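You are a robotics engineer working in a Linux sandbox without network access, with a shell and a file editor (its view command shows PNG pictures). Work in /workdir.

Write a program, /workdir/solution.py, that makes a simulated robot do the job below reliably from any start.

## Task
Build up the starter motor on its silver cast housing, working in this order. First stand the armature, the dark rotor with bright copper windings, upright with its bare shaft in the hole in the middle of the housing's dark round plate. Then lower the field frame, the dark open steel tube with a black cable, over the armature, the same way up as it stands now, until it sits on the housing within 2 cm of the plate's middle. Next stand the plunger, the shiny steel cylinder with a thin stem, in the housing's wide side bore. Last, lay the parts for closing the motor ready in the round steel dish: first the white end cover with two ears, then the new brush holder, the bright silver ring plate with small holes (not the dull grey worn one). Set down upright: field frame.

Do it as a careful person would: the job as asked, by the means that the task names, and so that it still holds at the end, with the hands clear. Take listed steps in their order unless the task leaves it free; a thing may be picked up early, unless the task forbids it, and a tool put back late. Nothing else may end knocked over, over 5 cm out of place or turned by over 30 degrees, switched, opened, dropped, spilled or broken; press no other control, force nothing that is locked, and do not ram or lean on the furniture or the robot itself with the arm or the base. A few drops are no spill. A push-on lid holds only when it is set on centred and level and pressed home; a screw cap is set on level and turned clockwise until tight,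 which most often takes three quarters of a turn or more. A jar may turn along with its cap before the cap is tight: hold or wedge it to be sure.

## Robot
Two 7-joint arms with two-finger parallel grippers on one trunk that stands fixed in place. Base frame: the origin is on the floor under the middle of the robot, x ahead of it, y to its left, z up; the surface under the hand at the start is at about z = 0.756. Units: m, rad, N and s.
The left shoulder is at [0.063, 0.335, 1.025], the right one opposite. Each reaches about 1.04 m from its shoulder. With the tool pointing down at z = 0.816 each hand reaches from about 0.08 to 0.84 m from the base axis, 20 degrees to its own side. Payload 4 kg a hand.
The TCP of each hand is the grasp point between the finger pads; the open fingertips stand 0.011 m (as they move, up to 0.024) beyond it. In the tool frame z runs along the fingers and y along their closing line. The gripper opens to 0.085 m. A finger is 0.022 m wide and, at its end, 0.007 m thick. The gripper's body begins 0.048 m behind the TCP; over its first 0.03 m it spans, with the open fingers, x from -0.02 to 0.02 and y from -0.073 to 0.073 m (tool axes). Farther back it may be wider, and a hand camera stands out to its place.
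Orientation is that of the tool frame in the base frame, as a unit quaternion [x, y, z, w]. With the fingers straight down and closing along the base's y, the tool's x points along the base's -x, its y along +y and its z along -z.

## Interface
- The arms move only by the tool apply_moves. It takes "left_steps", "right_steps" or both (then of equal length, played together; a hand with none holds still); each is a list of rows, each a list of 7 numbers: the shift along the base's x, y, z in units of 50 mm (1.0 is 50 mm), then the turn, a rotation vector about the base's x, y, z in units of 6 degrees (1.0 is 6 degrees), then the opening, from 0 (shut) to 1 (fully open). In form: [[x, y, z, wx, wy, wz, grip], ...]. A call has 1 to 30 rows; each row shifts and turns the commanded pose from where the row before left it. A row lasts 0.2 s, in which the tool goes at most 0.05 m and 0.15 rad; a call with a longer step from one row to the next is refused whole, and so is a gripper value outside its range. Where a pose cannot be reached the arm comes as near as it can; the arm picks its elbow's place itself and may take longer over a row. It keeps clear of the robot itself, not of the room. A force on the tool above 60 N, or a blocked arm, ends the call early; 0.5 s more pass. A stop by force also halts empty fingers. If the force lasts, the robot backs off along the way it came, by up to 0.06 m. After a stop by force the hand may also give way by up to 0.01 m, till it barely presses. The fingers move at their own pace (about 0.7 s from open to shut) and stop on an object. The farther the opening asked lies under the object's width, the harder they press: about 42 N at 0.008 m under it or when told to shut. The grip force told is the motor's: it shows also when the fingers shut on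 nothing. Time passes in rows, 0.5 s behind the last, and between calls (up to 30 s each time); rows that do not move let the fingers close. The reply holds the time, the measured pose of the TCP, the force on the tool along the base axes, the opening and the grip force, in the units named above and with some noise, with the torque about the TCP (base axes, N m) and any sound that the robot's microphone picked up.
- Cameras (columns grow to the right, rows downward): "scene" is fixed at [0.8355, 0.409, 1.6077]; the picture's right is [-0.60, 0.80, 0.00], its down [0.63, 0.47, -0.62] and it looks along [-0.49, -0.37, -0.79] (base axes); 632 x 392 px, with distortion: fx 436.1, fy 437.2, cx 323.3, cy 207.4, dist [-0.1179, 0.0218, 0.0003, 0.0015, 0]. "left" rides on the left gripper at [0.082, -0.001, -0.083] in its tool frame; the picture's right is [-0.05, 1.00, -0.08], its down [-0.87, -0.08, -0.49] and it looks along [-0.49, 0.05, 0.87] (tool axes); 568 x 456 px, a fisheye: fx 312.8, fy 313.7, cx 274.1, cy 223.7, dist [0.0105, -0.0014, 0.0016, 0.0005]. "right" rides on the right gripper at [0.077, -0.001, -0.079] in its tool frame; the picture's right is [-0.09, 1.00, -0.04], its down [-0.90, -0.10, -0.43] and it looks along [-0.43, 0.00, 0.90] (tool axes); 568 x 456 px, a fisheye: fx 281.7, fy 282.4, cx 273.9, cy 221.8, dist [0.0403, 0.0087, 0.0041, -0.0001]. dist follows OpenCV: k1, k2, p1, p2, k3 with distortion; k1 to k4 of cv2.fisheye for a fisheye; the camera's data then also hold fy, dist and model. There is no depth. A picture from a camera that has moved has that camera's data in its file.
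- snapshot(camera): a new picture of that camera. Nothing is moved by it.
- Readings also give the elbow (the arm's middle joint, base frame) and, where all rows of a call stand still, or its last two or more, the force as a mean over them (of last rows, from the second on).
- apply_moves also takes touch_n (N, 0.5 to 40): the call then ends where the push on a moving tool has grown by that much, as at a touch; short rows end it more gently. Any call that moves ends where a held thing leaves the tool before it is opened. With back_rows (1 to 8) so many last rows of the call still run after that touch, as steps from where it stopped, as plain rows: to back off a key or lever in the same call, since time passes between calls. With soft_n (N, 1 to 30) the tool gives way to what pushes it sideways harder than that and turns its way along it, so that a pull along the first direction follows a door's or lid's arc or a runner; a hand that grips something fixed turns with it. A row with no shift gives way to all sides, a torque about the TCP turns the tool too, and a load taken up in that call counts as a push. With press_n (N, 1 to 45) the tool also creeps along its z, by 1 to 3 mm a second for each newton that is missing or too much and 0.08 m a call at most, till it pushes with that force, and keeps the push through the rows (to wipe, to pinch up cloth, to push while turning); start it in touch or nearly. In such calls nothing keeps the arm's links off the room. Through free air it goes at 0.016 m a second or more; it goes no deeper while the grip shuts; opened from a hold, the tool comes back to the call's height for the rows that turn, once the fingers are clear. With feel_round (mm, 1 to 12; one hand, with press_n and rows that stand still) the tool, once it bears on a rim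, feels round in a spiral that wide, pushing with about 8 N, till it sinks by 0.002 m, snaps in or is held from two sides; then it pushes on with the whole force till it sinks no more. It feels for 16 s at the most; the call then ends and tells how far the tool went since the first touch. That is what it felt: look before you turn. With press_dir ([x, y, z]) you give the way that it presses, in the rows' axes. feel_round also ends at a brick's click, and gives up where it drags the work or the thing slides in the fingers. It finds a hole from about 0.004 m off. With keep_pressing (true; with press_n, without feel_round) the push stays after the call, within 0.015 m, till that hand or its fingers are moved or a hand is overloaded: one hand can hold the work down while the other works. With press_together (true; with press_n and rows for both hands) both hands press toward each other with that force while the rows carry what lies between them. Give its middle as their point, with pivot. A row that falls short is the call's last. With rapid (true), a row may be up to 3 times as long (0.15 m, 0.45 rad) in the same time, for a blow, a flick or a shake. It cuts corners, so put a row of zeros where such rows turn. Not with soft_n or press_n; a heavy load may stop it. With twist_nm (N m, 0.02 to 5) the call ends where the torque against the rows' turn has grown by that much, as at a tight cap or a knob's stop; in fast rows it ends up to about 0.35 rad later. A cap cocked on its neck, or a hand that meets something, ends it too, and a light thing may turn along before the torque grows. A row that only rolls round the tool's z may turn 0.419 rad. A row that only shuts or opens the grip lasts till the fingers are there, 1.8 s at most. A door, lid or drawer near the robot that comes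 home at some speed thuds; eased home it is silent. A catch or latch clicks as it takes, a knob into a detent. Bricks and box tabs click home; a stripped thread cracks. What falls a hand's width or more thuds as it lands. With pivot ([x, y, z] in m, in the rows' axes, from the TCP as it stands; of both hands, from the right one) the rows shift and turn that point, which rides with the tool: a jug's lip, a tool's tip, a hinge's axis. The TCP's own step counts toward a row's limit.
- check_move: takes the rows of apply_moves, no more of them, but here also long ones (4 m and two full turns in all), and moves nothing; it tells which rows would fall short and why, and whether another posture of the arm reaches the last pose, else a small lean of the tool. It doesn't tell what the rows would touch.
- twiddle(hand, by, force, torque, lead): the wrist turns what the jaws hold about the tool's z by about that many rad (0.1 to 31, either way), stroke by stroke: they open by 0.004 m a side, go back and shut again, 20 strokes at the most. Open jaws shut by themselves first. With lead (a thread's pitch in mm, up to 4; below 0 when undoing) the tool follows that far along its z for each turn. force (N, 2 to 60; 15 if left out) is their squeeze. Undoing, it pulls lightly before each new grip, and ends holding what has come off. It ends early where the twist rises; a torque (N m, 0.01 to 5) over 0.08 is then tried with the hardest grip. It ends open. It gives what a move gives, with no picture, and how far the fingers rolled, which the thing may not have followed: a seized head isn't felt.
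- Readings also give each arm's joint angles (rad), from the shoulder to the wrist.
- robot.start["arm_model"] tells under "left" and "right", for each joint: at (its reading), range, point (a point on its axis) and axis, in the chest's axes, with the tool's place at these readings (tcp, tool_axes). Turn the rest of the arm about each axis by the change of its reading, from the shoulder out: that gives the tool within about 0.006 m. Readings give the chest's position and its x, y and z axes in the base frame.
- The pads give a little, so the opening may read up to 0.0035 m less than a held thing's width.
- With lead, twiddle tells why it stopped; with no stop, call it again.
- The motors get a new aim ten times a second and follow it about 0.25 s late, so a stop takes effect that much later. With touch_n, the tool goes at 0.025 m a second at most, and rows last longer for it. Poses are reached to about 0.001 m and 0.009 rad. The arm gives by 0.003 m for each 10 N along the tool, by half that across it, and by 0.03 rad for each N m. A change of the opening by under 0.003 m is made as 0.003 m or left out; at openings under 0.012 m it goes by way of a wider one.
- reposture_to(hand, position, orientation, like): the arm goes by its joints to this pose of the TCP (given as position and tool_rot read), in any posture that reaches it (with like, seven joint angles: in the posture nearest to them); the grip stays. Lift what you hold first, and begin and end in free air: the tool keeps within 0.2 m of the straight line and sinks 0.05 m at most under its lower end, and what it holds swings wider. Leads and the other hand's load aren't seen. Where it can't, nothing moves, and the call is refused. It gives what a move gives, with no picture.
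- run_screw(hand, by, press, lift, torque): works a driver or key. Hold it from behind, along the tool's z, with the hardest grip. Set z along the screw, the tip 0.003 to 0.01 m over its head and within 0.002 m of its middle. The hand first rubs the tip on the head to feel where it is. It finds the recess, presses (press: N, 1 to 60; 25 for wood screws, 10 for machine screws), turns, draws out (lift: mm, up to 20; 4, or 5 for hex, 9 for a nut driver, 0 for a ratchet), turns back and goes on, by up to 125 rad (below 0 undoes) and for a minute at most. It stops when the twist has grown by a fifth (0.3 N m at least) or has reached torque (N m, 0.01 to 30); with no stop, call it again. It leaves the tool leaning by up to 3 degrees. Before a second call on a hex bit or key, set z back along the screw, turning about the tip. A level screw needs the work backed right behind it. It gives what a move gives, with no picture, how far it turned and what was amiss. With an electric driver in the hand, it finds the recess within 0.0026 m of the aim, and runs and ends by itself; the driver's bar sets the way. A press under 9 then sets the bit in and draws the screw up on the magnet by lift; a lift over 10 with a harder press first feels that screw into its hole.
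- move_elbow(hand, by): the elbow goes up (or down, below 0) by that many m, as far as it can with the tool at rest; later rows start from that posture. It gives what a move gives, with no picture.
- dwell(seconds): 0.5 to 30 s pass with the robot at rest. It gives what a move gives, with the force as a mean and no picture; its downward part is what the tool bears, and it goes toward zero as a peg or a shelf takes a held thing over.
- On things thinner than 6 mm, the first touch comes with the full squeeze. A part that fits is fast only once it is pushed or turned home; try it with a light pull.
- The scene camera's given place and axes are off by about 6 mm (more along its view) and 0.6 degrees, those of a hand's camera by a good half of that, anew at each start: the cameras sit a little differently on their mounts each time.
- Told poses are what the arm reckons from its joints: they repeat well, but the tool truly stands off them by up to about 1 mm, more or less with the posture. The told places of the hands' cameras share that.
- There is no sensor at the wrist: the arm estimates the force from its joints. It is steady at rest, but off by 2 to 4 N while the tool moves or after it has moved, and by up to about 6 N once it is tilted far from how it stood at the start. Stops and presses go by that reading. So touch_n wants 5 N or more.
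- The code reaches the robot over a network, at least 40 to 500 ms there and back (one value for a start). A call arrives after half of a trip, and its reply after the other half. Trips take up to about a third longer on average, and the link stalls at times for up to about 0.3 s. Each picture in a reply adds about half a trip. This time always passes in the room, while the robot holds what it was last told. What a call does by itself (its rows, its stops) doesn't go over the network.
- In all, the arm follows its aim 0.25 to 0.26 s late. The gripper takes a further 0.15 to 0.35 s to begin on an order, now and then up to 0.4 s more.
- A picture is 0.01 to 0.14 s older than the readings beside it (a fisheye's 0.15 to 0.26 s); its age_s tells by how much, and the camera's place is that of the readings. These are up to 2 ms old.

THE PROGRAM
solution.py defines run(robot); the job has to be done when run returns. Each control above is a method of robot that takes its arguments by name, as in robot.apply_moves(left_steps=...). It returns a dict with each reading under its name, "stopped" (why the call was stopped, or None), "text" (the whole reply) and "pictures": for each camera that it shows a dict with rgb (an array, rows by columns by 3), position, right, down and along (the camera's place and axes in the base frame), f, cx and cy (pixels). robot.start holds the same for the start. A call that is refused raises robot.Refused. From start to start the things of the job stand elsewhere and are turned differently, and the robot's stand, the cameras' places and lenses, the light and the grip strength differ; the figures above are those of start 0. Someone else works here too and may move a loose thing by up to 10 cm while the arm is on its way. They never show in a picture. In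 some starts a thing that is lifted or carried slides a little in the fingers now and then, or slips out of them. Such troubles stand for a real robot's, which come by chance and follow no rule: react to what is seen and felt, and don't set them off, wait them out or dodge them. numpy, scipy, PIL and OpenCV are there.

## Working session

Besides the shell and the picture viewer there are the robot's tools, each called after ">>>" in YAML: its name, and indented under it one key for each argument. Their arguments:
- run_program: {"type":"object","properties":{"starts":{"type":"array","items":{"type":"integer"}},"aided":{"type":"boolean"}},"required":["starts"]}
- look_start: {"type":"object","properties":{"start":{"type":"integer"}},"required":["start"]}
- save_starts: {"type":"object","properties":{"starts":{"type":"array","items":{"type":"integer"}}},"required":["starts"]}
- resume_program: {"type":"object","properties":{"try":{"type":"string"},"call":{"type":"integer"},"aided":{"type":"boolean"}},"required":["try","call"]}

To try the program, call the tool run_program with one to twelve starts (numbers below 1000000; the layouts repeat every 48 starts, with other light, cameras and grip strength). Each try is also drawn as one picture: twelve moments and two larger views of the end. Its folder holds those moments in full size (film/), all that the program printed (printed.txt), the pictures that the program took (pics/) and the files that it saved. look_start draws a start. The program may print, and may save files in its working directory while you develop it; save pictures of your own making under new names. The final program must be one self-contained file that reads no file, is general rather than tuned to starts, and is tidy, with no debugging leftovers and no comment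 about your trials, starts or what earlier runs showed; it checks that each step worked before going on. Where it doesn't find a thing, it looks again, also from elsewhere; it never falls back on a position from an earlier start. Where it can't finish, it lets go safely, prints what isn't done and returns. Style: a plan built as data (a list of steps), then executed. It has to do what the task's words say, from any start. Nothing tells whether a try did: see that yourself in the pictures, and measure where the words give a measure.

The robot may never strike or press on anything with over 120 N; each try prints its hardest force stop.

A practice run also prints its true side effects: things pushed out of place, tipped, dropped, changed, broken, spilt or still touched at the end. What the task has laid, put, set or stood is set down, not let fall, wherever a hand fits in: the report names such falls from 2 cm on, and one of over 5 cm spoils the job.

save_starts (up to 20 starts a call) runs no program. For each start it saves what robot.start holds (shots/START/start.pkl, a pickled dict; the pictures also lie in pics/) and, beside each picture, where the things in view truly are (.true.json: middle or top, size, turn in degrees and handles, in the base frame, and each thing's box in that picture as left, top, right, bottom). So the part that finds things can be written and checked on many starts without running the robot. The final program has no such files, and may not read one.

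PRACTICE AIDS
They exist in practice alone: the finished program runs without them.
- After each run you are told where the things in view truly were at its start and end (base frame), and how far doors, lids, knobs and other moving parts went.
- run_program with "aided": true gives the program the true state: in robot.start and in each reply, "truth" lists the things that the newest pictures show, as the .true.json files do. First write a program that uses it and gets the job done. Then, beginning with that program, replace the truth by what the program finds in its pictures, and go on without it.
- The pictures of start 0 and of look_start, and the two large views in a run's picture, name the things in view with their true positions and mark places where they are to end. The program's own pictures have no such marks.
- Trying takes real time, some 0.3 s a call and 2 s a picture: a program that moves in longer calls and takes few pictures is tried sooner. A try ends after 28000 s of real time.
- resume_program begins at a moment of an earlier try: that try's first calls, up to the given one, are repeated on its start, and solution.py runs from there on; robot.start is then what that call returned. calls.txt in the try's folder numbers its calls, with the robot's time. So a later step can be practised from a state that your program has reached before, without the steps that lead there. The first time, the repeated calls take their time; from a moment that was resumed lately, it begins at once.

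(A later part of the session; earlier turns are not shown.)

```bash
cd /workdir; ls; ls dev runs; wc -l dev/*.py; cat dev/p1_core.py
```

```text
dev
pics
runs
shots
solution.py
start0
view
dev:
c6.pkl
common.py
d6.pkl
d7.pkl
explore1.py
explore2.py
explore3.py
lib.py
p1_core.py
p2_vision.py
sheet.py
t1.py
t2.py
t3.py
t4.py
t5.py
t6.py
t7.py

runs:
004_start0
005_start0
006_start0
007_start0
   20 dev/common.py
   63 dev/explore1.py
   47 dev/explore2.py
  114 dev/explore3.py
   21 dev/lib.py
  340 dev/p1_core.py
  212 dev/p2_vision.py
   12 dev/sheet.py
   19 dev/t1.py
   43 dev/t2.py
   27 dev/t3.py
   26 dev/t4.py
   22 dev/t5.py
    7 dev/t6.py
   37 dev/t7.py
 1010 total
"""Builds up the starter motor on its housing and lays the closing parts in the dish."""
from dataclasses import dataclass, field
from itertools import combinations, product

import cv2
import numpy as np
from scipy import ndimage
from scipy.linalg import block_diag
from scipy.signal import correlate
from scipy.sparse import coo_matrix
from scipy.sparse.csgraph import connected_components
from scipy.spatial.transform import Rotation

MM = 0.001
UP = np.array([0.0, 0.0, 1.0])


class Trouble(Exception):
    """A step did not go as it should."""


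# ---------------------------------------------------------------- geometry

def unit(v):
    v = np.asarray(v, float)
    return v / np.maximum(np.linalg.norm(v, axis=-1, keepdims=True), 1e-12)


def length(v):
    return float(np.linalg.norm(v))


def wrap(degrees):
    return (degrees + 180.0) % 360.0 - 180.0


def bearing(v):
    return float(np.degrees(np.arctan2(v[1], v[0])))


def heading(degrees):
    angle = np.radians(degrees)
    return np.stack([np.cos(angle), np.sin(angle), np.zeros_like(angle)], -1)


def angle_between(a, b):
    return float(np.degrees(np.arctan2(length(np.cross(a, b)), np.dot(a, b))))


def turn(axis, degrees):
    return Rotation.from_rotvec(unit(axis) * degrees, degrees=True).as_matrix()


def swing(a, b):
    """The smallest rotation that takes direction a to direction b."""
    axis = np.cross(a, b)
    if length(axis) < 1e-9:
        axis = np.cross(a, [0.6, 0.8, 0.0])
    return turn(axis, angle_between(a, b))


def attitude(yaw, pitch=0.0):
    """Tool axes: fingers down, camera side towards yaw; a pitch above 0 lowers the camera."""
    return turn(UP, yaw) @ turn([0, 1, 0], pitch) @ np.diag([1.0, -1.0, -1.0])


@dataclass
class Pose:
    at: np.ndarray
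    axes: np.ndarray = field(default_factory=lambda: np.eye(3))

    def __matmul__(self, other):
        return Pose(self.at + self.axes @ other.at, self.axes @ other.axes)

    def __call__(self, points):
        return np.asarray(points) @ self.axes.T + self.at

    @property
    def z(self):
        return self.axes[:, 2]

    def inverse(self):
        return Pose(-self.axes.T @ self.at, self.axes.T)

    def shifted(self, by):
        return Pose(self.at + by, self.axes)

    def at_height(self, z):
        return Pose(np.array([self.at[0], self.at[1], z]), self.axes)

    def along(self, distance):
        return self.at + distance * self.z


def small_motion(six):
    return Pose(np.array(six[:3], float), Rotation.from_rotvec(six[3:6]).as_matrix())


# ---------------------------------------------------------------- cameras

def sample(image, pixels):
    """An image's values at a grid of pixel positions."""
    return cv2.remap(image, pixels.astype(np.float32), None, cv2.INTER_LINEAR)


class View:
    """One picture, with the pose and the lens of its camera."""

    def __init__(self, picture, side, correction=None):
        self.side = side
        self.rgb = np.ascontiguousarray(picture["rgb"], np.uint8)
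        self.tone = np.log(cv2.GaussianBlur(self.rgb.astype(np.float32), (0, 0), 0.7) + 30)
        self.clear = np.zeros(self.rgb.shape[:2], np.float32)
        self.clear[4:-4, 4:-4] = 1
        axes = np.column_stack([picture["right"], picture["down"], picture["along"]])
        self.told = Pose(np.array(picture["position"], float), Rotation.from_matrix(axes).as_matrix())
        self.pose = self.told @ correction if correction else self.told
        self.focal = np.array([picture["f"], picture.get("fy", picture["f"])])
        self.middle = np.array([picture["cx"], picture["cy"]])
        self.dist = np.array(picture.get("dist", np.zeros(5)), float)
        self.fisheye = picture.get("model") == "fisheye"
        row, column = np.indices(self.clear.shape)
        self.clear[np.hypot(column - self.middle[0], row - self.middle[1]) > self.focal[0]] = 0

    def blank(self, corners):
        """Leave out what a convex body with these corners hides."""
        edges = np.linspace(corners[:, None], corners[None], 6).reshape(-1, 3)
        cv2.fillConvexPoly(self.clear, cv2.convexHull(self.project(edges).round().astype(np.int32)), 0)

    def project(self, points):
        x, y, z = np.moveaxis((points - self.pose.at) @ self.pose.axes, -1, 0)
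        k = self.dist
        if self.fisheye:
            r = np.maximum(np.hypot(x, y), 1e-9)
            t = np.minimum(np.arctan2(r, z), 1.6)
            s = t * t
            gain = t * (1 + s * (k[0] + s * (k[1] + s * (k[2] + s * k[3])))) / r
            u, v = x * gain, y * gain
        else:
            z = np.maximum(z, 0.7 * np.hypot(x, y) + 1e-9)
            x, y = x / z, y / z
            s = x * x + y * y
            gain = 1 + s * (k[0] + s * (k[1] + s * k[4]))
            u = x * gain + 2 * k[2] * x * y + k[3] * (s + 2 * x * x)
            v = y * gain + 2 * k[3] * x * y + k[2] * (s + 2 * y * y)
        return np.stack([u, v], -1) * self.focal + self.middle

    def rays(self, pixels):
        """Directions through pixels of a hand's fisheye, in the camera's own axes."""
        uv = (pixels - self.middle) / self.focal
        bent = np.linalg.norm(uv, axis=-1, keepdims=True)
        k, t = self.dist, bent
        for _ in range(12):
            s = t * t
            t = bent / (1 + s * (k[0] + s * (k[1] + s * (k[2] + s * k[3]))))
        return np.concatenate([unit(uv) * np.sin(t), np.cos(t)], -1)


def feature_tracks(views):
    """Spots seen in three views or more: for each sighting its view, its spot and its ray."""
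    sift = cv2.SIFT_create(1500, contrastThreshold=0.012, enable_precise_upscale=True)
    found = [sift.detectAndCompute(cv2.cvtColor(v.rgb, cv2.COLOR_RGB2GRAY), None) for v in views]
    rays = [v.rays(np.array([k.pt for k in keys])) for v, (keys, _) in zip(views, found)]
    first = np.cumsum([0] + [len(r) for r in rays])
    links = []
    for a, b in combinations(range(len(views)), 2):
        matches = cv2.BFMatcher().knnMatch(found[a][1], found[b][1], k=2)
        pairs = [(m.queryIdx, m.trainIdx) for m, n in matches if m.distance < 0.75 * n.distance]
        i, j = np.array(pairs, int).reshape(-1, 2).T
        ray_a, ray_b = rays[a][i] @ views[a].told.axes.T, rays[b][j] @ views[b].told.axes.T
        base = views[b].told.at - views[a].told.at
        meet = np.abs(np.sum(unit(np.cross(base, ray_a)) * ray_b, 1)) < 0.06
        meet &= (ray_a - ray_b) @ base > 0
        links.append(np.column_stack([first[a] + i[meet], first[b] + j[meet]]))
    links = np.vstack(links)
    graph = coo_matrix((np.ones(len(links)), tuple(links.T)), shape=(first[-1], first[-1]))
    spot = connected_components(graph, directed=False)[1]
    view = np.repeat(np.arange(len(views)), np.diff(first))
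    once = np.unique(spot * len(views) + view, return_index=True)[1]
    once = once[np.bincount(spot[once])[spot[once]] >= 3]
    return view[once], np.unique(spot[once], return_inverse=True)[1], np.vstack(rays)[once]


def sums(index, values, count):
    total = np.zeros((count, *values.shape[1:]))
    np.add.at(total, index, values)
    return total


def adjust_bundle(views):
    """How far each camera truly stood off its told pose (six numbers a view), and the spots seen."""
    view, spot, ray = feature_tracks(views)
    if len(spot) < 200:
        raise Trouble("the hands' cameras show too little to be calibrated")
    count, spots, pixel = len(views), spot.max() + 1, 1 / views[0].focal[0]
    same_camera = np.array([[a.side == b.side for a in views] for b in views])
    mount_error = np.diag(np.square([0.003, 0.003, 0.008, 0.006, 0.006, 0.006]))
    arm_error = np.diag(np.square([0.0004] * 3 + [0.001] * 3))
    prior = np.linalg.inv(np.kron(same_camera, mount_error) + np.kron(np.eye(count), arm_error))
    offsets, weight = np.zeros((count, 6)), np.ones(len(spot))
    for limit in np.array([10, 6, 3, 2, 1, 1, 0.6, 0.6, 0.6, 0.6]) * pixel:
        poses = [v.told @ small_motion(six) for v, six in zip(views, offsets)]
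        eye, axes = np.array([p.at for p in poses])[view], np.array([p.axes for p in poses])[view]
        sight = np.einsum("nij,nj->ni", axes, ray)
        across = (np.eye(3) - sight[:, :, None] * sight[:, None, :]) * weight[:, None, None]
        points = np.linalg.solve(sums(spot, across, spots) + 1e-12 * np.eye(3),
                                 sums(spot, across @ eye[:, :, None], spots))[:, :, 0]
        local = np.einsum("nji,nj->ni", axes, points[spot] - eye)
        depth, seen = np.linalg.norm(local, axis=1), unit(local)
        miss = np.linalg.norm(seen - ray, axis=1)
        trust = 1 / (1 + (miss / limit) ** 2)
        weight = (trust / depth) ** 2
        gain = (trust / (0.4 * pixel))[:, None, None]
        by_shift = (np.eye(3) - seen[:, :, None] * seen[:, None, :]) / depth[:, None, None]
        by_spot = gain * (axes @ by_shift)
        by_view = -gain * np.concatenate([by_shift, np.cross(np.eye(3), seen[:, None, :])], 1)
        residue = gain * (seen - ray)[:, :, None]
        coupling = np.zeros((spots, count, 6, 3))
        coupling[spot, view] = by_view @ by_spot.mT
        coupling = coupling.reshape(spots, -1, 3)
        reduced = coupling @ np.linalg.inv(sums(spot, by_spot @ by_spot.mT, spots) + 1e-3 * np.eye(3))
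        stiffness = (block_diag(*sums(view, by_view @ by_view.mT, count)) + prior
                     - np.tensordot(reduced, coupling, ([0, 2], [0, 2])))
        pull = (sums(view, by_view @ residue, count).ravel() + prior @ offsets.ravel()
                - (reduced @ sums(spot, by_spot @ residue, spots)).sum(0).ravel())
        offsets -= np.linalg.solve(stiffness, pull).reshape(count, 6)
    return offsets, points[sums(spot, miss > pixel, spots) == 0]


# ---------------------------------------------------------------- arms

def gripper_bodies(width):
    """Corners of the gripper's convex pieces in the tool frame, at this opening."""
    half, tip = width / 2, fingertip_reach(width)
    finger = list(product((-0.013, 0.013), (half - 0.002, half + 0.012), (tip - 0.04, tip + 0.002)))
    knuckle = list(product((-0.015, 0.015), (half, half + 0.029), (tip - 0.06, tip - 0.039)))
    link = [(x, y, z) for x in (-0.02, 0.02)
            for y, z in ((half, tip - 0.041), (half + 0.014, tip - 0.04), (0.004, -0.085), (0.076, -0.085))]
    palm = list(product((-0.034, 0.034), (-0.04, 0.04), (-0.09, -0.068)))
    return [np.array(piece) * [1, side, 1] for piece in (finger, knuckle, link, palm) for side in (1, -1)]


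def fingertip_reach(width):
    """How far the fingertips stand beyond the TCP at this opening."""
    return 0.024 - 0.013 * (width / Hand.OPEN) ** 2.5


class Hand:
    """One arm with its gripper and its camera."""

    OPEN = 0.085
    ROW_TIME = 0.2

    def __init__(self, robot, side, readings):
        self.robot, self.side, self.readings = robot, side, readings
        chest = Pose(np.array(readings["chest position"]), np.array(readings["chest axes"]).T)
        self.shoulder = chest(readings["arm_model"][side]["point"][1])
        self.mount = self.pose.inverse() @ View(readings["pictures"][side], side).told
        self.correction = Pose(np.zeros(3))
        self.opening = self.OPEN

    def read(self, name):
        return np.array(self.readings[f"{self.side}_{name}"], float)

    @property
    def pose(self):
        return Pose(self.read("position"), Rotation.from_quat(self.read("tool_rot")).as_matrix())

    @property
    def width(self):
        return float(self.read("gripper_width"))

    def look(self):
        picture = self.robot.snapshot(camera=self.side)["pictures"][self.side]
        view = View(picture, self.side, self.correction)
        for corners in gripper_bodies(self.width):
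            view.blank((view.pose @ self.mount.inverse())(corners))
        return view

    def aiming(self, target, axes, distance):
        """The tool pose at which the camera has target in the middle of its picture."""
        return Pose(target - axes @ self.mount.along(distance), axes)

    def outward(self, point):
        """The yaw at which the wrist is in the middle of its range over point."""
        return bearing(point - self.shoulder)

    def coordinates(self, pose):
        """Position, lean and yaw, such that going straight between two keeps the wrist in range."""
        lean = swing(-UP, pose.z)
        outward = self.outward(pose.along(-0.15))
        yaw = outward + wrap(bearing((lean.T @ pose.axes)[:, 0]) - outward)
        return np.concatenate([pose.at, Rotation.from_matrix(lean).as_rotvec(degrees=True), [yaw]])

    def rows(self, poses, step, turn_step, eased=True):
        rows, last = [], self.pose
        for goal in poses:
            start = self.coordinates(last)
            way = self.coordinates(goal) - start
            count = max(length(way[:3]) / step, length(way[3:]) / turn_step)
            paces = np.ones(max(int(np.ceil(count)), 1))
            if eased and count > 0.4:
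                paces = np.concatenate([[0.5], paces[1:], [0.5]])
            for share in np.cumsum(paces) / paces.sum():
                c = start + share * way
                here = Pose(c[:3], Rotation.from_rotvec(c[3:6], degrees=True).as_matrix() @ attitude(c[6]))
                spin = Rotation.from_matrix(here.axes @ last.axes.T).as_rotvec(degrees=True)
                rows.append([*((here.at - last.at) / 0.05).tolist(), *(spin / 6).tolist(), self.opening / self.OPEN])
                last = here
        return rows

    def still(self, count):
        return [[0.0] * 6 + [self.opening / self.OPEN]] * count

    def play(self, rows, **options):
        for first in range(0, len(rows), 30):
            reply = self.robot.apply_moves(**{f"{self.side}_steps": rows[first:first + 30]}, **options)
            self.readings.update(reply)
            if reply["stopped"]:
                return reply["stopped"]
        return None

    def reaches(self, *poses):
        step = 0.04
        while len(rows := self.rows(poses, step, 300 * step, eased=False)) > 30:
            step *= 1.3
        try:
            reply = self.robot.check_move(**{f"{self.side}_steps": rows})
        except self.robot.Refused:
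            return False
        return f"{self.side} hand would fall short" not in reply

    def move(self, *poses, speed=0.2, **options):
        rows = self.rows(poses, speed * self.ROW_TIME, min(8.0, 3.0 + 40 * speed))
        return self.play(rows + self.still(2), **options)

    def set_opening(self, width):
        self.opening = float(np.clip(width, 0.0, self.OPEN))
        self.play(self.still(4))
```

```bash
cd /workdir; cat dev/p2_vision.py
```

```text
# ---------------------------------------------------------------- the parts' shapes

@dataclass(frozen=True)
class Shape:
    """A round part, in mm along its own axis from its foot.

    rims: circles that show as edges (radius, height, tone); walls: cylinders whose outline shows
    (radius, from, to, tone); solids: cylinders that hide what is behind them (radius, from, to);
    marks: the circles by which the standing part is spotted. Tone is 1 where the inside is the
    lighter side of the edge, -1 where it is the darker and 0 where it may be either.
    """
    name: str
    rims: tuple = ()
    walls: tuple = ()
    solids: tuple = ()
    marks: tuple = ()

    @property
    def radius(self):
        return max(solid[0] for solid in self.solids) * MM

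    @property
    def height(self):
        return max(solid[2] for solid in self.solids) * MM


PLATE = Shape("housing",
              rims=((7.3, 82, -1), (39.8, 81, -1), (31.3, 86, -1), (55, 67, -1), (60.3, 67, 1)),
              solids=((39, 60, 81), (60, 0, 60)),
              marks=((7.3, 82, -1), (40, 79, -1), (60.3, 67, 1)))
BORE = Shape("side bore",
             rims=((19.5, 75, -1), (31.5, 75, 1)),
             solids=((31.5, 0, 75),),
             marks=((19.5, 75, -1), (31.5, 75, 1)))
ARMATURE = Shape("armature",
                 rims=((13, 209, 0), (28.5, 147, 1), (28.5, 72, -1)),
                 walls=((28.5, 74, 145, -1), (15, 175, 195, 0), (13, 202, 208, 0), (6.75, 2, 42, 0)),
                 solids=((6.75, 0, 44), (15.5, 44, 52), (24, 52, 72), (28.5, 72, 147), (26, 147, 172),
                         (15, 172, 196), (13, 201, 209)),
                 marks=((28.5, 75, -1), (28.5, 105, -1), (28.5, 135, -1)))
FRAME = Shape("field frame",
              rims=((35, 135, -1), (38.5, 134, 0), (38.5, 0, -1)),
              walls=((38.5, 4, 130, -1),),
              solids=((38.5, 0, 134.5),),
              marks=((35, 135, -1), (38.5, 100, -1), (38.5, 30, -1)))
PLUNGER = Shape("plunger",
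                rims=((11.3, 24, 0), (11.3, 65, 0)),
                walls=((11.3, 26, 63, 0), (3, 11, 22, 0), (2.5, 84, 99, 0)),
                solids=((3, 0, 24), (11.3, 24, 65), (2.5, 65, 100)))
COVER = Shape("end cover",
              rims=((17, 37.5, 0), (41.3, 22, 1), (42, 0, 1)),
              walls=((42, 2, 20, 1),),
              solids=((41.5, 0, 22), (17.5, 22, 37.5)),
              marks=((41.5, 22, 1), (42, 8, 1)))
HOLDER = Shape("brush holder",
               rims=((37.5, 18.5, 1), (18.2, 18.5, -1)),
               solids=((37.5, 0, 18.5),),
               marks=((37.5, 18.5, 1), (18.2, 18.5, -1)))
DISH = Shape("dish",
             rims=((74.5, 41.5, 0), (64, 13.5, 0)),
             solids=((74.5, 0, 41.5),),
             marks=((74, 41.5, 0), (64, 13.5, 0)))


# ---------------------------------------------------------------- finding the parts

def hidden(shape, pose, points, eye):
    """Which points the part at this pose hides from the eye."""
    inward = pose.inverse()
    start = inward(points) / MM
    way = inward(eye) / MM - start
    radius, low, high = np.array(shape.solids, float).T[:, :, None]
    crossings = np.sort([(low + 0.7 - start[:, 2]) / way[:, 2], (high - 0.7 - start[:, 2]) / way[:, 2]], 0).clip(0, 1)
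    nearest = -np.sum(start[:, :2] * way[:, :2], 1) / np.sum(way[:, :2] ** 2, 1)
    closest = start[:, :2] + np.clip(nearest, *crossings)[..., None] * way[:, :2]
    inside = (crossings[1] > crossings[0]) & (np.linalg.norm(closest, axis=-1) < radius - 0.7)
    if shape is DISH:
        inside &= np.linalg.norm(start[:, :2] + crossings[1][..., None] * way[:, :2], axis=-1) > radius - 4
    return inside.any(0)


def outline(shape, pose, eye):
    """Points on the part's edges as the eye sees them, with each edge's run, outside and tone."""
    pieces = []
    for radius, height, tone in shape.rims:
        outside = heading(np.linspace(0, 360, int(24 + radius), endpoint=False))
        pieces.append((outside * radius + height * UP, np.cross(UP, outside), outside, tone))
    local = pose.inverse()(eye) / MM
    for radius, low, high, tone in shape.walls:
        if length(local[:2]) > 1.3 * radius:
            heights = np.linspace(low, high, int(3 + (high - low) / 3))[:, None]
            for side in (1, -1):
                outside = heading(bearing(local) + side * np.degrees(np.arccos(radius / length(local[:2]))))
                pieces.append((outside * radius + heights * UP, UP, outside, tone))
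    points, run, outside, tone = np.concatenate([np.broadcast_arrays(*piece) for piece in pieces], 1)
    return pose(points * MM), run @ pose.axes.T, outside @ pose.axes.T, tone[:, 0]


def edges(shape, pose, view, span, others):
    """For the outline's points in view: the pixels to the edge found, its strength, and how they move."""
    points, run, outside, tone = outline(shape, pose, view.pose.at)
    pixel = view.project(points)
    shown = sample(view.clear, pixel[None])[0] > 0.99
    for other, where in [(shape, pose), *others]:
        shown &= ~hidden(other, where, points, view.pose.at)
    if not shown.any():
        return np.zeros((0, 8))
    points, run, outside, tone, pixel = (a[shown] for a in (points, run, outside, tone, pixel))
    flow = (view.project(points[:, None] + 1e-4 * np.eye(3)) - pixel[:, None]) / 1e-4
    tangent = unit(np.einsum("ni,nij->nj", run, flow))
    normal = tangent[:, ::-1] * [1, -1]
    normal *= np.where(np.einsum("ni,nij,nj->n", outside, flow, normal) < 0, -1, 1)[:, None]
    steps = np.arange(-span - 1, span + 1.01, 0.5)
    line = pixel[:, None] + steps[:, None] * normal[:, None]
    profile = np.mean([sample(view.tone, line + aside * tangent[:, None]) for aside in (-1.2, 0, 1.2)], 0)
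    fall = profile[:, :-2] - profile[:, 2:]
    strength = np.where(tone[:, None] == 0, np.sqrt(np.mean(fall ** 2, 2)), tone[:, None] * fall.mean(2))
    before, here, after = strength[:, :-2], strength[:, 1:-1], strength[:, 2:]
    peaks = np.where((here >= before) & (here >= after), here, 0)
    best = np.arange(len(points)), np.argmax(peaks * np.exp(-(steps[2:-2] / span) ** 2), 1)
    bend = np.minimum(before[best] - 2 * here[best] + after[best], -1e-6)
    offset = steps[2:-2][best[1]] + np.clip(0.25 * (before[best] - after[best]) / bend, -0.25, 0.25)
    by_shift = np.einsum("nij,nj->ni", flow, normal)
    by_turn = np.cross(points - pose.along(shape.height / 2), by_shift)
    return np.column_stack([offset, peaks[best], by_shift, by_turn])


STANDING = (0.02, 0.02, 0.0005, 1e-5, 1e-5, 1e-5)
LYING = (0.02, 0.02, 0.0005, 1e-5, 1e-5, 0.3)
LOOSE = (0.01, 0.01, 0.01, 0.1, 0.1, 0.1)


def fit(shape, pose, views, freedom=STANDING, others=(), spans=(6, 4, 3, 2, 2)):
    """Draws the part's pose onto its edges; also tells what share of its outline is borne out."""
    stiffness, moved, share = np.diag(1 / np.square(freedom)), np.zeros(6), 0.0
    for span in spans:
        found = np.vstack([edges(shape, pose, view, span, others) for view in views])
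        if len(found) < 15:
            return pose, 0.0
        offset, sure, slope = found[:, 0], np.clip(found[:, 1] / 0.03, 0, 1) ** 2, found[:, 2:]
        step = np.zeros(6)
        for limit in np.array([1, 0.6, 0.4, 0.3]) * span:
            weight = sure / (1 + ((offset - slope @ step) / limit) ** 2) ** 2
            step = np.linalg.solve(slope.T * weight @ slope + stiffness, slope.T * weight @ offset - stiffness @ moved)
        middle = Pose(pose.along(shape.height / 2))
        pose, moved = middle @ small_motion(step) @ middle.inverse() @ pose, moved + step
        share = float(np.mean(sure * (np.abs(offset - slope @ step) < 1.2)))
    return pose, share


class Chart:
    """What some views show on level planes over a patch of the bench."""

    CELL = 0.002

    def __init__(self, views, low, high):
        self.views = views
        self.grid = np.stack(np.mgrid[low[0]:high[0]:self.CELL, low[1]:high[1]:self.CELL], -1)

    def slopes(self, z):
        """Edges on the plane at height z, as complex directions: with their sign, and without."""
        points = np.dstack([self.grid, np.full(self.grid.shape[:2], z)])
        signed, unsigned, seen = 0, 0, 0.3
        for view in self.views:
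            pixels = view.project(points)
            slope = np.gradient(cv2.GaussianBlur(sample(view.tone.mean(2), pixels), (0, 0), 0.7))
            slope = slope[0] + 1j * slope[1]
            slope /= np.abs(slope) + 0.04
            shown = cv2.erode(sample(view.clear, pixels), np.ones((5, 5)))
            signed, unsigned, seen = signed + shown * slope, unsigned + shown * slope ** 2, seen + shown
        return signed / seen, unsigned / seen

    def match(self, slopes, offsets, outside, tone):
        """How well edges at these offsets from each cell, facing these ways, are borne out."""
        facing = outside[:, 0] + 1j * outside[:, 1]
        chart, wanted = (slopes[0], -tone * facing) if tone else (slopes[1], facing ** 2)
        cells = np.round(offsets[:, :2] / self.CELL).astype(int)
        half = np.abs(cells).max()
        kernel = np.zeros((2 * half + 1,) * 2, complex)
        np.add.at(kernel, tuple((cells + half).T), wanted / len(wanted))
        return correlate(chart, kernel, "same", "fft").real

    def peaks(self, score, count):
        cells = np.argwhere(ndimage.maximum_filter(score, 15) == score)
        return [tuple(cell) for cell in cells[np.argsort(-score[tuple(cells.T)])[:count]]]

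    def standing(self, shape, bench, count=4):
        """Likely poses of a part that stands on its foot."""
        outside = heading(np.arange(0, 360, 2))
        score = sum(self.match(self.slopes(bench + height * MM), outside * radius * MM, outside, tone)
                    for radius, height, tone in shape.marks)
        return [Pose(np.append(self.grid[cell], bench)) for cell in self.peaks(score, count)]

    def lying(self, shape, bench, count=6):
        """Likely poses of a part that lies on its side, either way round."""
        slopes = self.slopes(bench + shape.radius)
        radius, low, high, tone = shape.walls[0]
        half, spread = (high - low) / 2 + 2, np.linspace(-1, 1, 30)[:, None]
        ways, scores = heading(np.arange(0, 180, 7.5)), []
        for way in ways:
            across = np.cross(UP, way)
            sides = [(s * across * radius + spread * way * half, s * across) for s in (1, -1)]
            sides += [(s * way * half + spread * across * radius, s * way) for s in (1, -1)]
            offsets, outside = np.concatenate([np.broadcast_arrays(*side) for side in sides], 1)
            scores.append(self.match(slopes, offsets * MM, outside, tone or 1))
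        poses = []
        for cell in self.peaks(np.max(scores, 0), count):
            way, middle = ways[np.argmax([s[cell] for s in scores])], np.append(self.grid[cell], bench + shape.radius)
            poses += [Pose(middle - s * way * (low + high) / 2 * MM, swing(UP, s * way)) for s in (1, -1)]
        return poses
```

```bash
cd /workdir; cat dev/explore3.py; cat dev/common.py dev/lib.py dev/sheet.py
```

```text
import pickle,os
np.set_printoptions(precision=1,suppress=True,linewidth=200)
SURVEY=[(0.42,0.20,1.08,140,0),(0.58,0.06,1.05,90,-25),(0.66,0.15,1.18,10,-35),(0.50,0.15,1.05,10,0),(0.58,0.42,1.06,-10,-25),(0.50,0.45,1.08,-70,5),(0.45,0.3,1.05,-130,10)]
def run(robot):
    rd=dict(robot.start)
    H={n:Hand(robot,n,rd) for n in ('left','right')};L,R=H['left'],H['right']
    def tr(*names):
        T={t['name']:t for t in rd['truth']}
        for n in names: print('   TRUTH',{k:v for k,v in T.get(n,{}).items() if k in('name','centre','yaw','tilt','foot_top_z')})
    def st(h,tag,s=None): print(tag,'t',rd['t'],h.pose.at*1000,'F',h.read('wrist_force'),'w',round(h.width*1000,1),s or '',[v for k,v in rd.items() if 'sound' in k or 'heard' in k])
    def go(h,*P,**k):
        if not h.reaches(*P): print('UNREACHABLE',P[-1].at*1000)
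        s=h.move(*P,**k)
        if s: print('stopped',s)
    def view(h,tgt,yaw,pitch,d):
        go(h,h.aiming(tgt,attitude(yaw,pitch),d));return h.look()
    park={'left':Pose(np.array([.42,.42,1.12]),attitude(0)),'right':Pose(np.array([.42,-.45,1.12]),attitude(0))}
    V=[]
    go(R,Pose(np.array([.36,-.3,1.12]),attitude(140)))
    for h,sg in ((L,1),(R,-1)):
        for x,y,z,yaw,pitch in SURVEY:
            go(h,Pose(np.array([x,sg*y,z]),attitude(-sg*yaw,pitch)),speed=.24);V.append(h.look())
        if h is L: go(L,Pose(np.array([.42,.4,1.1]),attitude(90)))
    off,pts=adjust_bundle(V)
    for v,o in zip(V,off): v.pose=v.told@small_motion(o)
    for h in (L,R):
        o=off[[v.side==h.side for v in V]];h.correction=small_motion(o.mean(0));print(h.side,o.mean(0)*1000,o.std(0)*1000)
    z=pts[:,2];bench=np.median(z[abs(z-np.median(z))<.004]);print('bench',bench)
    ch=Chart(V,(.28,-.7),(.95,.65));P={}
    for sh in (PLATE,BORE,ARMATURE,FRAME,COVER,HOLDER,DISH,PLUNGER):
        c=ch.lying(sh,bench,3) if sh is PLUNGER else ch.standing(sh,bench)
        P[sh],q=max([fit(sh,p,V,LYING if sh is PLUNGER else STANDING) for p in c],key=lambda x:x[1]);print(sh.name,P[sh].at*1000,round(q,2))
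    plate=P[PLATE].at
    def settle(h,goal,tipin,n=3):
        for i in range(n):
            e=goal(tipin)-h.pose(tipin);print('    settle',e*1000)
            if length(e[:2])<.0003:break
            h.move(h.pose.shifted(e))
    # armature
    g=Pose(P[ARMATURE].at+[0,0,.2],attitude(20))
    go(R,g.shifted([0,0,.06]));v=R.look();a,q=fit(ARMATURE,P[ARMATURE],[v]);print('hover',a.at*1000,q)
    go(R,g,speed=.06);settle(R,g,np.zeros(3));R.set_opening(.04);st(R,'pre');R.set_opening(.015);st(R,'grasp')
    held=R.pose.inverse()@P[ARMATURE]
    go(R,g.shifted([0,0,.1]),speed=.1);st(R,'lift');v=R.look();a,q=fit(ARMATURE,R.pose@held,[v],LOOSE);h2=R.pose.inverse()@a;print('held',held.at*1000,h2.at*1000,h2.z*57.3,q)
    goal=Pose(plate+[0,0,.1])@held.inverse()
    go(R,goal,speed=.12);st(R,'over');tr('armature')
    v=R.look();a,q=fit(ARMATURE,R.pose@held,[v],LOOSE);h2=R.pose.inverse()@a;print('held',h2.at*1000,h2.z*57.3,q,'plate',fit(PLATE,P[PLATE],[v],others=[(ARMATURE,a)])[0].at*1000)
    go(L,L.aiming(plate+[0,0,.11],attitude(90,20),.22).at_height(1.05))
    W=[view(L,plate+[0,0,.11],90,20,.22),view(L,plate+[0,0,.11],40,10,.24)]
    go(L,L.pose.at_height(1.05).shifted([0,.1,0]),park['left'])
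    for vs in (W,W+[v],[W[0],v]):
        a,q=fit(ARMATURE,R.pose@held,vs,LOOSE);h2=R.pose.inverse()@a;pl=fit(PLATE,P[PLATE],vs,others=[(ARMATURE,a)])[0];print('held',h2.at*1000,h2.z*57.3,q,'plate',pl.at*1000)
    held=h2;plate=np.append(pl.at[:2],bench)
    cur=R.pose@held;goal=Pose(plate+[0,0,.086],swing(cur.z,UP)@cur.axes)@held.inverse()
    for dx,dy in [(0,0),(1,0),(-1,0),(0,1),(0,-1)]:
        gg=goal.shifted([dx*MM,dy*MM,0]);go(R,gg,speed=.05);settle(R,gg,held.at)
        s=R.move(R.pose.shifted([0,0,-.012]),speed=.012,touch_n=5);st(R,'peck',s);print((R.pose(held.at)-plate)*1000)
        if not s:break
    s=R.move(R.pose.shifted([0,0,-.045]),speed=.025,touch_n=9);st(R,'down',s);print((R.pose(held.at)-plate)*1000);print(rd['text'])
    R.set_opening(.05);go(R,R.pose.shifted([0,0,.06]),speed=.08);v=R.look();R.set_opening(.085);tr('armature','drive housing')
    a,q=fit(ARMATURE,Pose(plate+[0,0,.04]),[v],LOOSE);print('stands',(a.at-plate)*1000,a.z*57.3,q)
    go(R,park['right'])
    # frame
    f=P[FRAME].at;ang=np.arange(0,360,3.)
    ring=f+.047*heading(ang)+[0,0,.121]
    tones=np.array([np.where((sample(v.clear,v.project(ring)[None])[0]>.99),sample(v.tone,v.project(ring)[None])[0].mean(1),np.nan) for v in V])
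    t=ndimage.uniform_filter1d(np.nanpercentile(tones,85,axis=0),5,mode='wrap');cable=ang[np.argmin(t)];print('cable',cable,np.sort(t)[[0,10,30]]*100)
    bore=bearing(P[BORE].at-plate)
    yaw=wrap(cable+180)
    g=Pose(f+[0,0,.129],attitude(yaw))
    go(L,g.at_height(1.05),g.shifted([0,0,.04]));v=L.look();a,q=fit(FRAME,P[FRAME],[v]);print('hover',a.at*1000,q)
    go(L,g,speed=.05);L.set_opening(.06);st(L,'grasp');held=L.pose.inverse()@P[FRAME]
    go(L,g.shifted([0,0,.275]),speed=.12);st(L,'lift');v=L.look();a,q=fit(FRAME,L.pose@held,[v],LOOSE);h2=L.pose.inverse()@a;print('held',held.at*1000,h2.at*1000,h2.z*57.3,q)
    goal=Pose(plate+[0,0,.275],turn(UP,25))@held.inverse()
    go(L,goal,speed=.1);st(L,'over');v=L.look()
    w=view(R,plate+[0,0,.25],-90,35,.25)
    a,q=fit(FRAME,L.pose@held,[v,w],LOOSE);h2=L.pose.inverse()@a;print('held',h2.at*1000,h2.z*57.3,q)
    for k in range(5):
        s=L.move(L.pose.shifted([0,0,-.042]),speed=.025,touch_n=8);st(L,'down',s);print((L.pose(held.at)-plate)*1000);R.look()
        if s:break
    tr('armature','field frame')
    L.set_opening(.085);go(L,L.pose.shifted([0,0,.08]),speed=.06);L.look();go(L,park['left']);tr('armature','field frame','drive housing','field lead')
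    # plunger
    go(R,park['right'])
    p=P[PLUNGER];yaw=bearing(p.z)
    vs=[view(R,p.along(.05),yaw,-5,.2),view(R,p.along(.05),yaw,-5,.16)];p,q=fit(PLUNGER,p,vs,LYING);print('plunger',p.at*1000,bearing(p.z),q);yaw=bearing(p.z)
    ax=attitude(yaw,20);tip=np.append(p.along(.082)[:2],bench+.0055);g=Pose(tip-.024*ax[:,2],ax)
    R.set_opening(.03);go(R,g.shifted([0,0,.03]));go(R,g,speed=.04);st(R,'at');R.look();R.set_opening(0);st(R,'grasp');held=R.pose.inverse()@p
    go(R,g.shifted([0,0,.15]),speed=.1);R.look();st(R,'lift');tr('solenoid plunger')
    for az in (bore-90,bore+90,bore-180):
        ax=attitude(az,-70);goal=Pose(np.append(P[BORE].at[:2],bench+.09)-ax@held.at,ax);print('az',az,R.reaches(Pose(R.pose.at,ax),goal,goal.shifted([0,0,-.07])))
    ax=attitude(bore-90,-70);goal=Pose(np.append(P[BORE].at[:2],bench+.09)-ax@held.at,ax)
    go(R,Pose(R.pose.at+[-.05,.05,.03],attitude(bore-90,-20)),goal.shifted(-.07*heading(bore-90)),goal,speed=.1);v=R.look();st(R,'over');tr('solenoid plunger')
    w=view(L,P[BORE].at+[0,0,.1],90,20,.22)
    a,q=fit(PLUNGER,R.pose@held,[v,w],LOOSE);h2=R.pose.inverse()@a;print('held',held.at*1000,h2.at*1000,a.z*57.3,q)
    s=R.move(R.pose.shifted([0,0,-.08]),speed=.025,touch_n=5);st(R,'down',s);print((R.pose(held.at)-P[BORE].at)*1000);L.look()
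    R.set_opening(.03);L.look();go(R,R.pose.shifted(-.05*R.pose.z),speed=.05);tr('solenoid plunger');go(R,R.pose.shifted([0,0,.2]),park['right'])
    go(L,L.pose.at_height(1.0))
    # cover
    c=P[COVER].at;ring=c+.050*heading(ang)+[0,0,.016]
    tones=np.array([np.where((sample(v.clear,v.project(ring)[None])[0]>.99),sample(v.tone,v.project(ring)[None])[0].mean(1),np.nan) for v in V])
    t=np.nanpercentile(tones,20,axis=0);t=ndimage.uniform_filter1d(t+np.roll(t,60),5,mode='wrap');ears=ang[np.argmax(t)];print('ears',ears)
    yaw=(ears+90+90)%180-90
    g=Pose(c+[0,0,.0495],attitude(yaw));L.set_opening(.055);go(L,g.at_height(1.0),g.shifted([0,0,.03]));go(L,g,speed=.05);L.set_opening(.02);st(L,'grasp')
    go(L,g.shifted([0,0,.06]),speed=.1);L.look();d=P[DISH].at
    away=heading(0)
    goal=Pose(d-.019*away+[0,0,.0495+.06],attitude(0));go(L,goal,speed=.1);s=L.move(goal.shifted([0,0,-.06]),speed=.025,touch_n=5);st(L,'down',s)
    L.set_opening(.055);go(L,goal.shifted([0,0,.03]));L.look();L.set_opening(.085);tr('end cover','steel parts dish')
    c=P[HOLDER].at;g=Pose(c+[0,0,.022],attitude(-43));go(L,g.shifted([0,0,.1]));go(L,g.shifted([0,0,.02]));go(L,g,speed=.04);L.set_opening(.06);st(L,'grasp')
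    go(L,g.shifted([0,0,.07]),speed=.1);L.look();held=g.inverse()@P[HOLDER]
    ax=attitude(0,20);goal=Pose(d+.034*away+[0,0,.1],ax);go(L,goal,speed=.1);s=L.move(goal.shifted([0,0,-.06]),speed=.02,touch_n=5);st(L,'down',s);L.look();tr('brush holder')
    L.set_opening(.085);go(L,L.pose.shifted([0,0,.1]),speed=.06);view(L,d,0,-10,.2);view(L,d+[0,0,.03],-90,30,.2);L.move(L.pose.shifted([0,0,.1]));tr('end cover','steel parts dish','brush holder')
    view(L,P[BORE].at+[0,0,.1],90,0,.24)
import pickle, json, glob, os, numpy as np, cv2
def load(s):
    return pickle.load(open(f'/workdir/shots/{s}/start.pkl','rb'))
def truth(s):
    d={}
    for c in ('scene','left','right'):
        for t in json.load(open(f'/workdir/shots/{s}/pics/000_{c}.true.json'))['things']:
            d.setdefault(t['name'],dict(t))
            if 'box' in t: d[t['name']]['box_'+c]=t['box']
    return d
def save(name,img):
    cv2.imwrite('/workdir/view/'+name,cv2.cvtColor(np.ascontiguousarray(img).astype(np.uint8),cv2.COLOR_RGB2BGR))
def tile(ims,n):
    h=max(i.shape[0] for i in ims); w=max(i.shape[1] for i in ims)
    rows=(len(ims)+n-1)//n
    out=np.zeros((rows*h,n*w,3),np.uint8)
    for k,i in enumerate(ims):
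        if i.ndim==2: i=np.dstack([i]*3)
        out[k//n*h:k//n*h+i.shape[0],k%n*w:k%n*w+i.shape[1]]=i
    return out
from common import *
exec(open('/workdir/dev/p1_core.py').read()+open('/workdir/dev/p2_vision.py').read())
import time
np.set_printoptions(precision=1,suppress=True,linewidth=200)
def pic(run,n,corr=None,width=.085,mount=None):
    f=glob.glob(f'/workdir/runs/{run:03d}_*/pics/{n:03d}_*.png')[0];side=f[:-4].split('_')[-1]
    p=json.load(open(f[:-4]+'.json'));p['rgb']=cv2.imread(f)[...,::-1]
    v=View(p,side,corr[side] if corr else None)
    if mount:
        v.tool=v.told@mount[side].inverse()
        for c in gripper_bodies(width): v.blank(v.tool(c))
    return v
def overlay(v,items,k=3,half=None,others=(),gam=.7):
    im=cv2.resize((255*(v.rgb/255)**gam*(1-(1-v.clear[...,None])*[0,.25,.25])).astype(np.uint8),None,fx=k,fy=k,interpolation=cv2.INTER_CUBIC)
    for sh,pose in items:
        pts,_,_,tone=outline(sh,pose,v.pose.at);hid=hidden(sh,pose,pts,v.pose.at)
        for o,w in others: hid|=hidden(o,w,pts,v.pose.at)
        for p,t in zip(v.project(pts)[~hid],tone[~hid]): cv2.circle(im,tuple(np.round((p+.5)*k-.5).astype(int).tolist()),1,{1:(0,255,0),-1:(255,0,0),0:(0,200,255)}[int(t)],-1)
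    if half:
        c=np.round(v.project(items[0][1].along(items[0][0].height*.75))*k).astype(int);im=np.pad(im,((half*k,)*2,(half*k,)*2,(0,0)));c=np.clip(c,0,[568*k,456*k]);im=im[c[1]:c[1]+2*half*k,c[0]:c[0]+2*half*k]
    return im
import sys
from common import *
d=sorted(glob.glob(f'/workdir/runs/{int(sys.argv[1]):03d}_*'))[0]
F=sorted(glob.glob(d+'/pics/*.png'))
if len(sys.argv)==2: print(' '.join(os.path.basename(f)[:-4] for f in F));sys.exit()
sc=float(sys.argv[2]);sel=[]
for a in sys.argv[3:]:
    lo,hi=(a.split('-')+[a])[:2];sel+=[f for f in F if int(lo)<=int(os.path.basename(f).split('_')[0])<=int(hi)]
ims=[]
for f in sel:
    im=cv2.resize(cv2.imread(f)[...,::-1],None,fx=sc,fy=sc,interpolation=cv2.INTER_AREA if sc<1 else cv2.INTER_CUBIC).copy();cv2.putText(im,os.path.basename(f)[:-4],(5,16),0,.5,(255,255,0),2);ims.append(im)
save('a.png',tile(ims,min(len(ims),int(1750//ims[0].shape[1]))))
```

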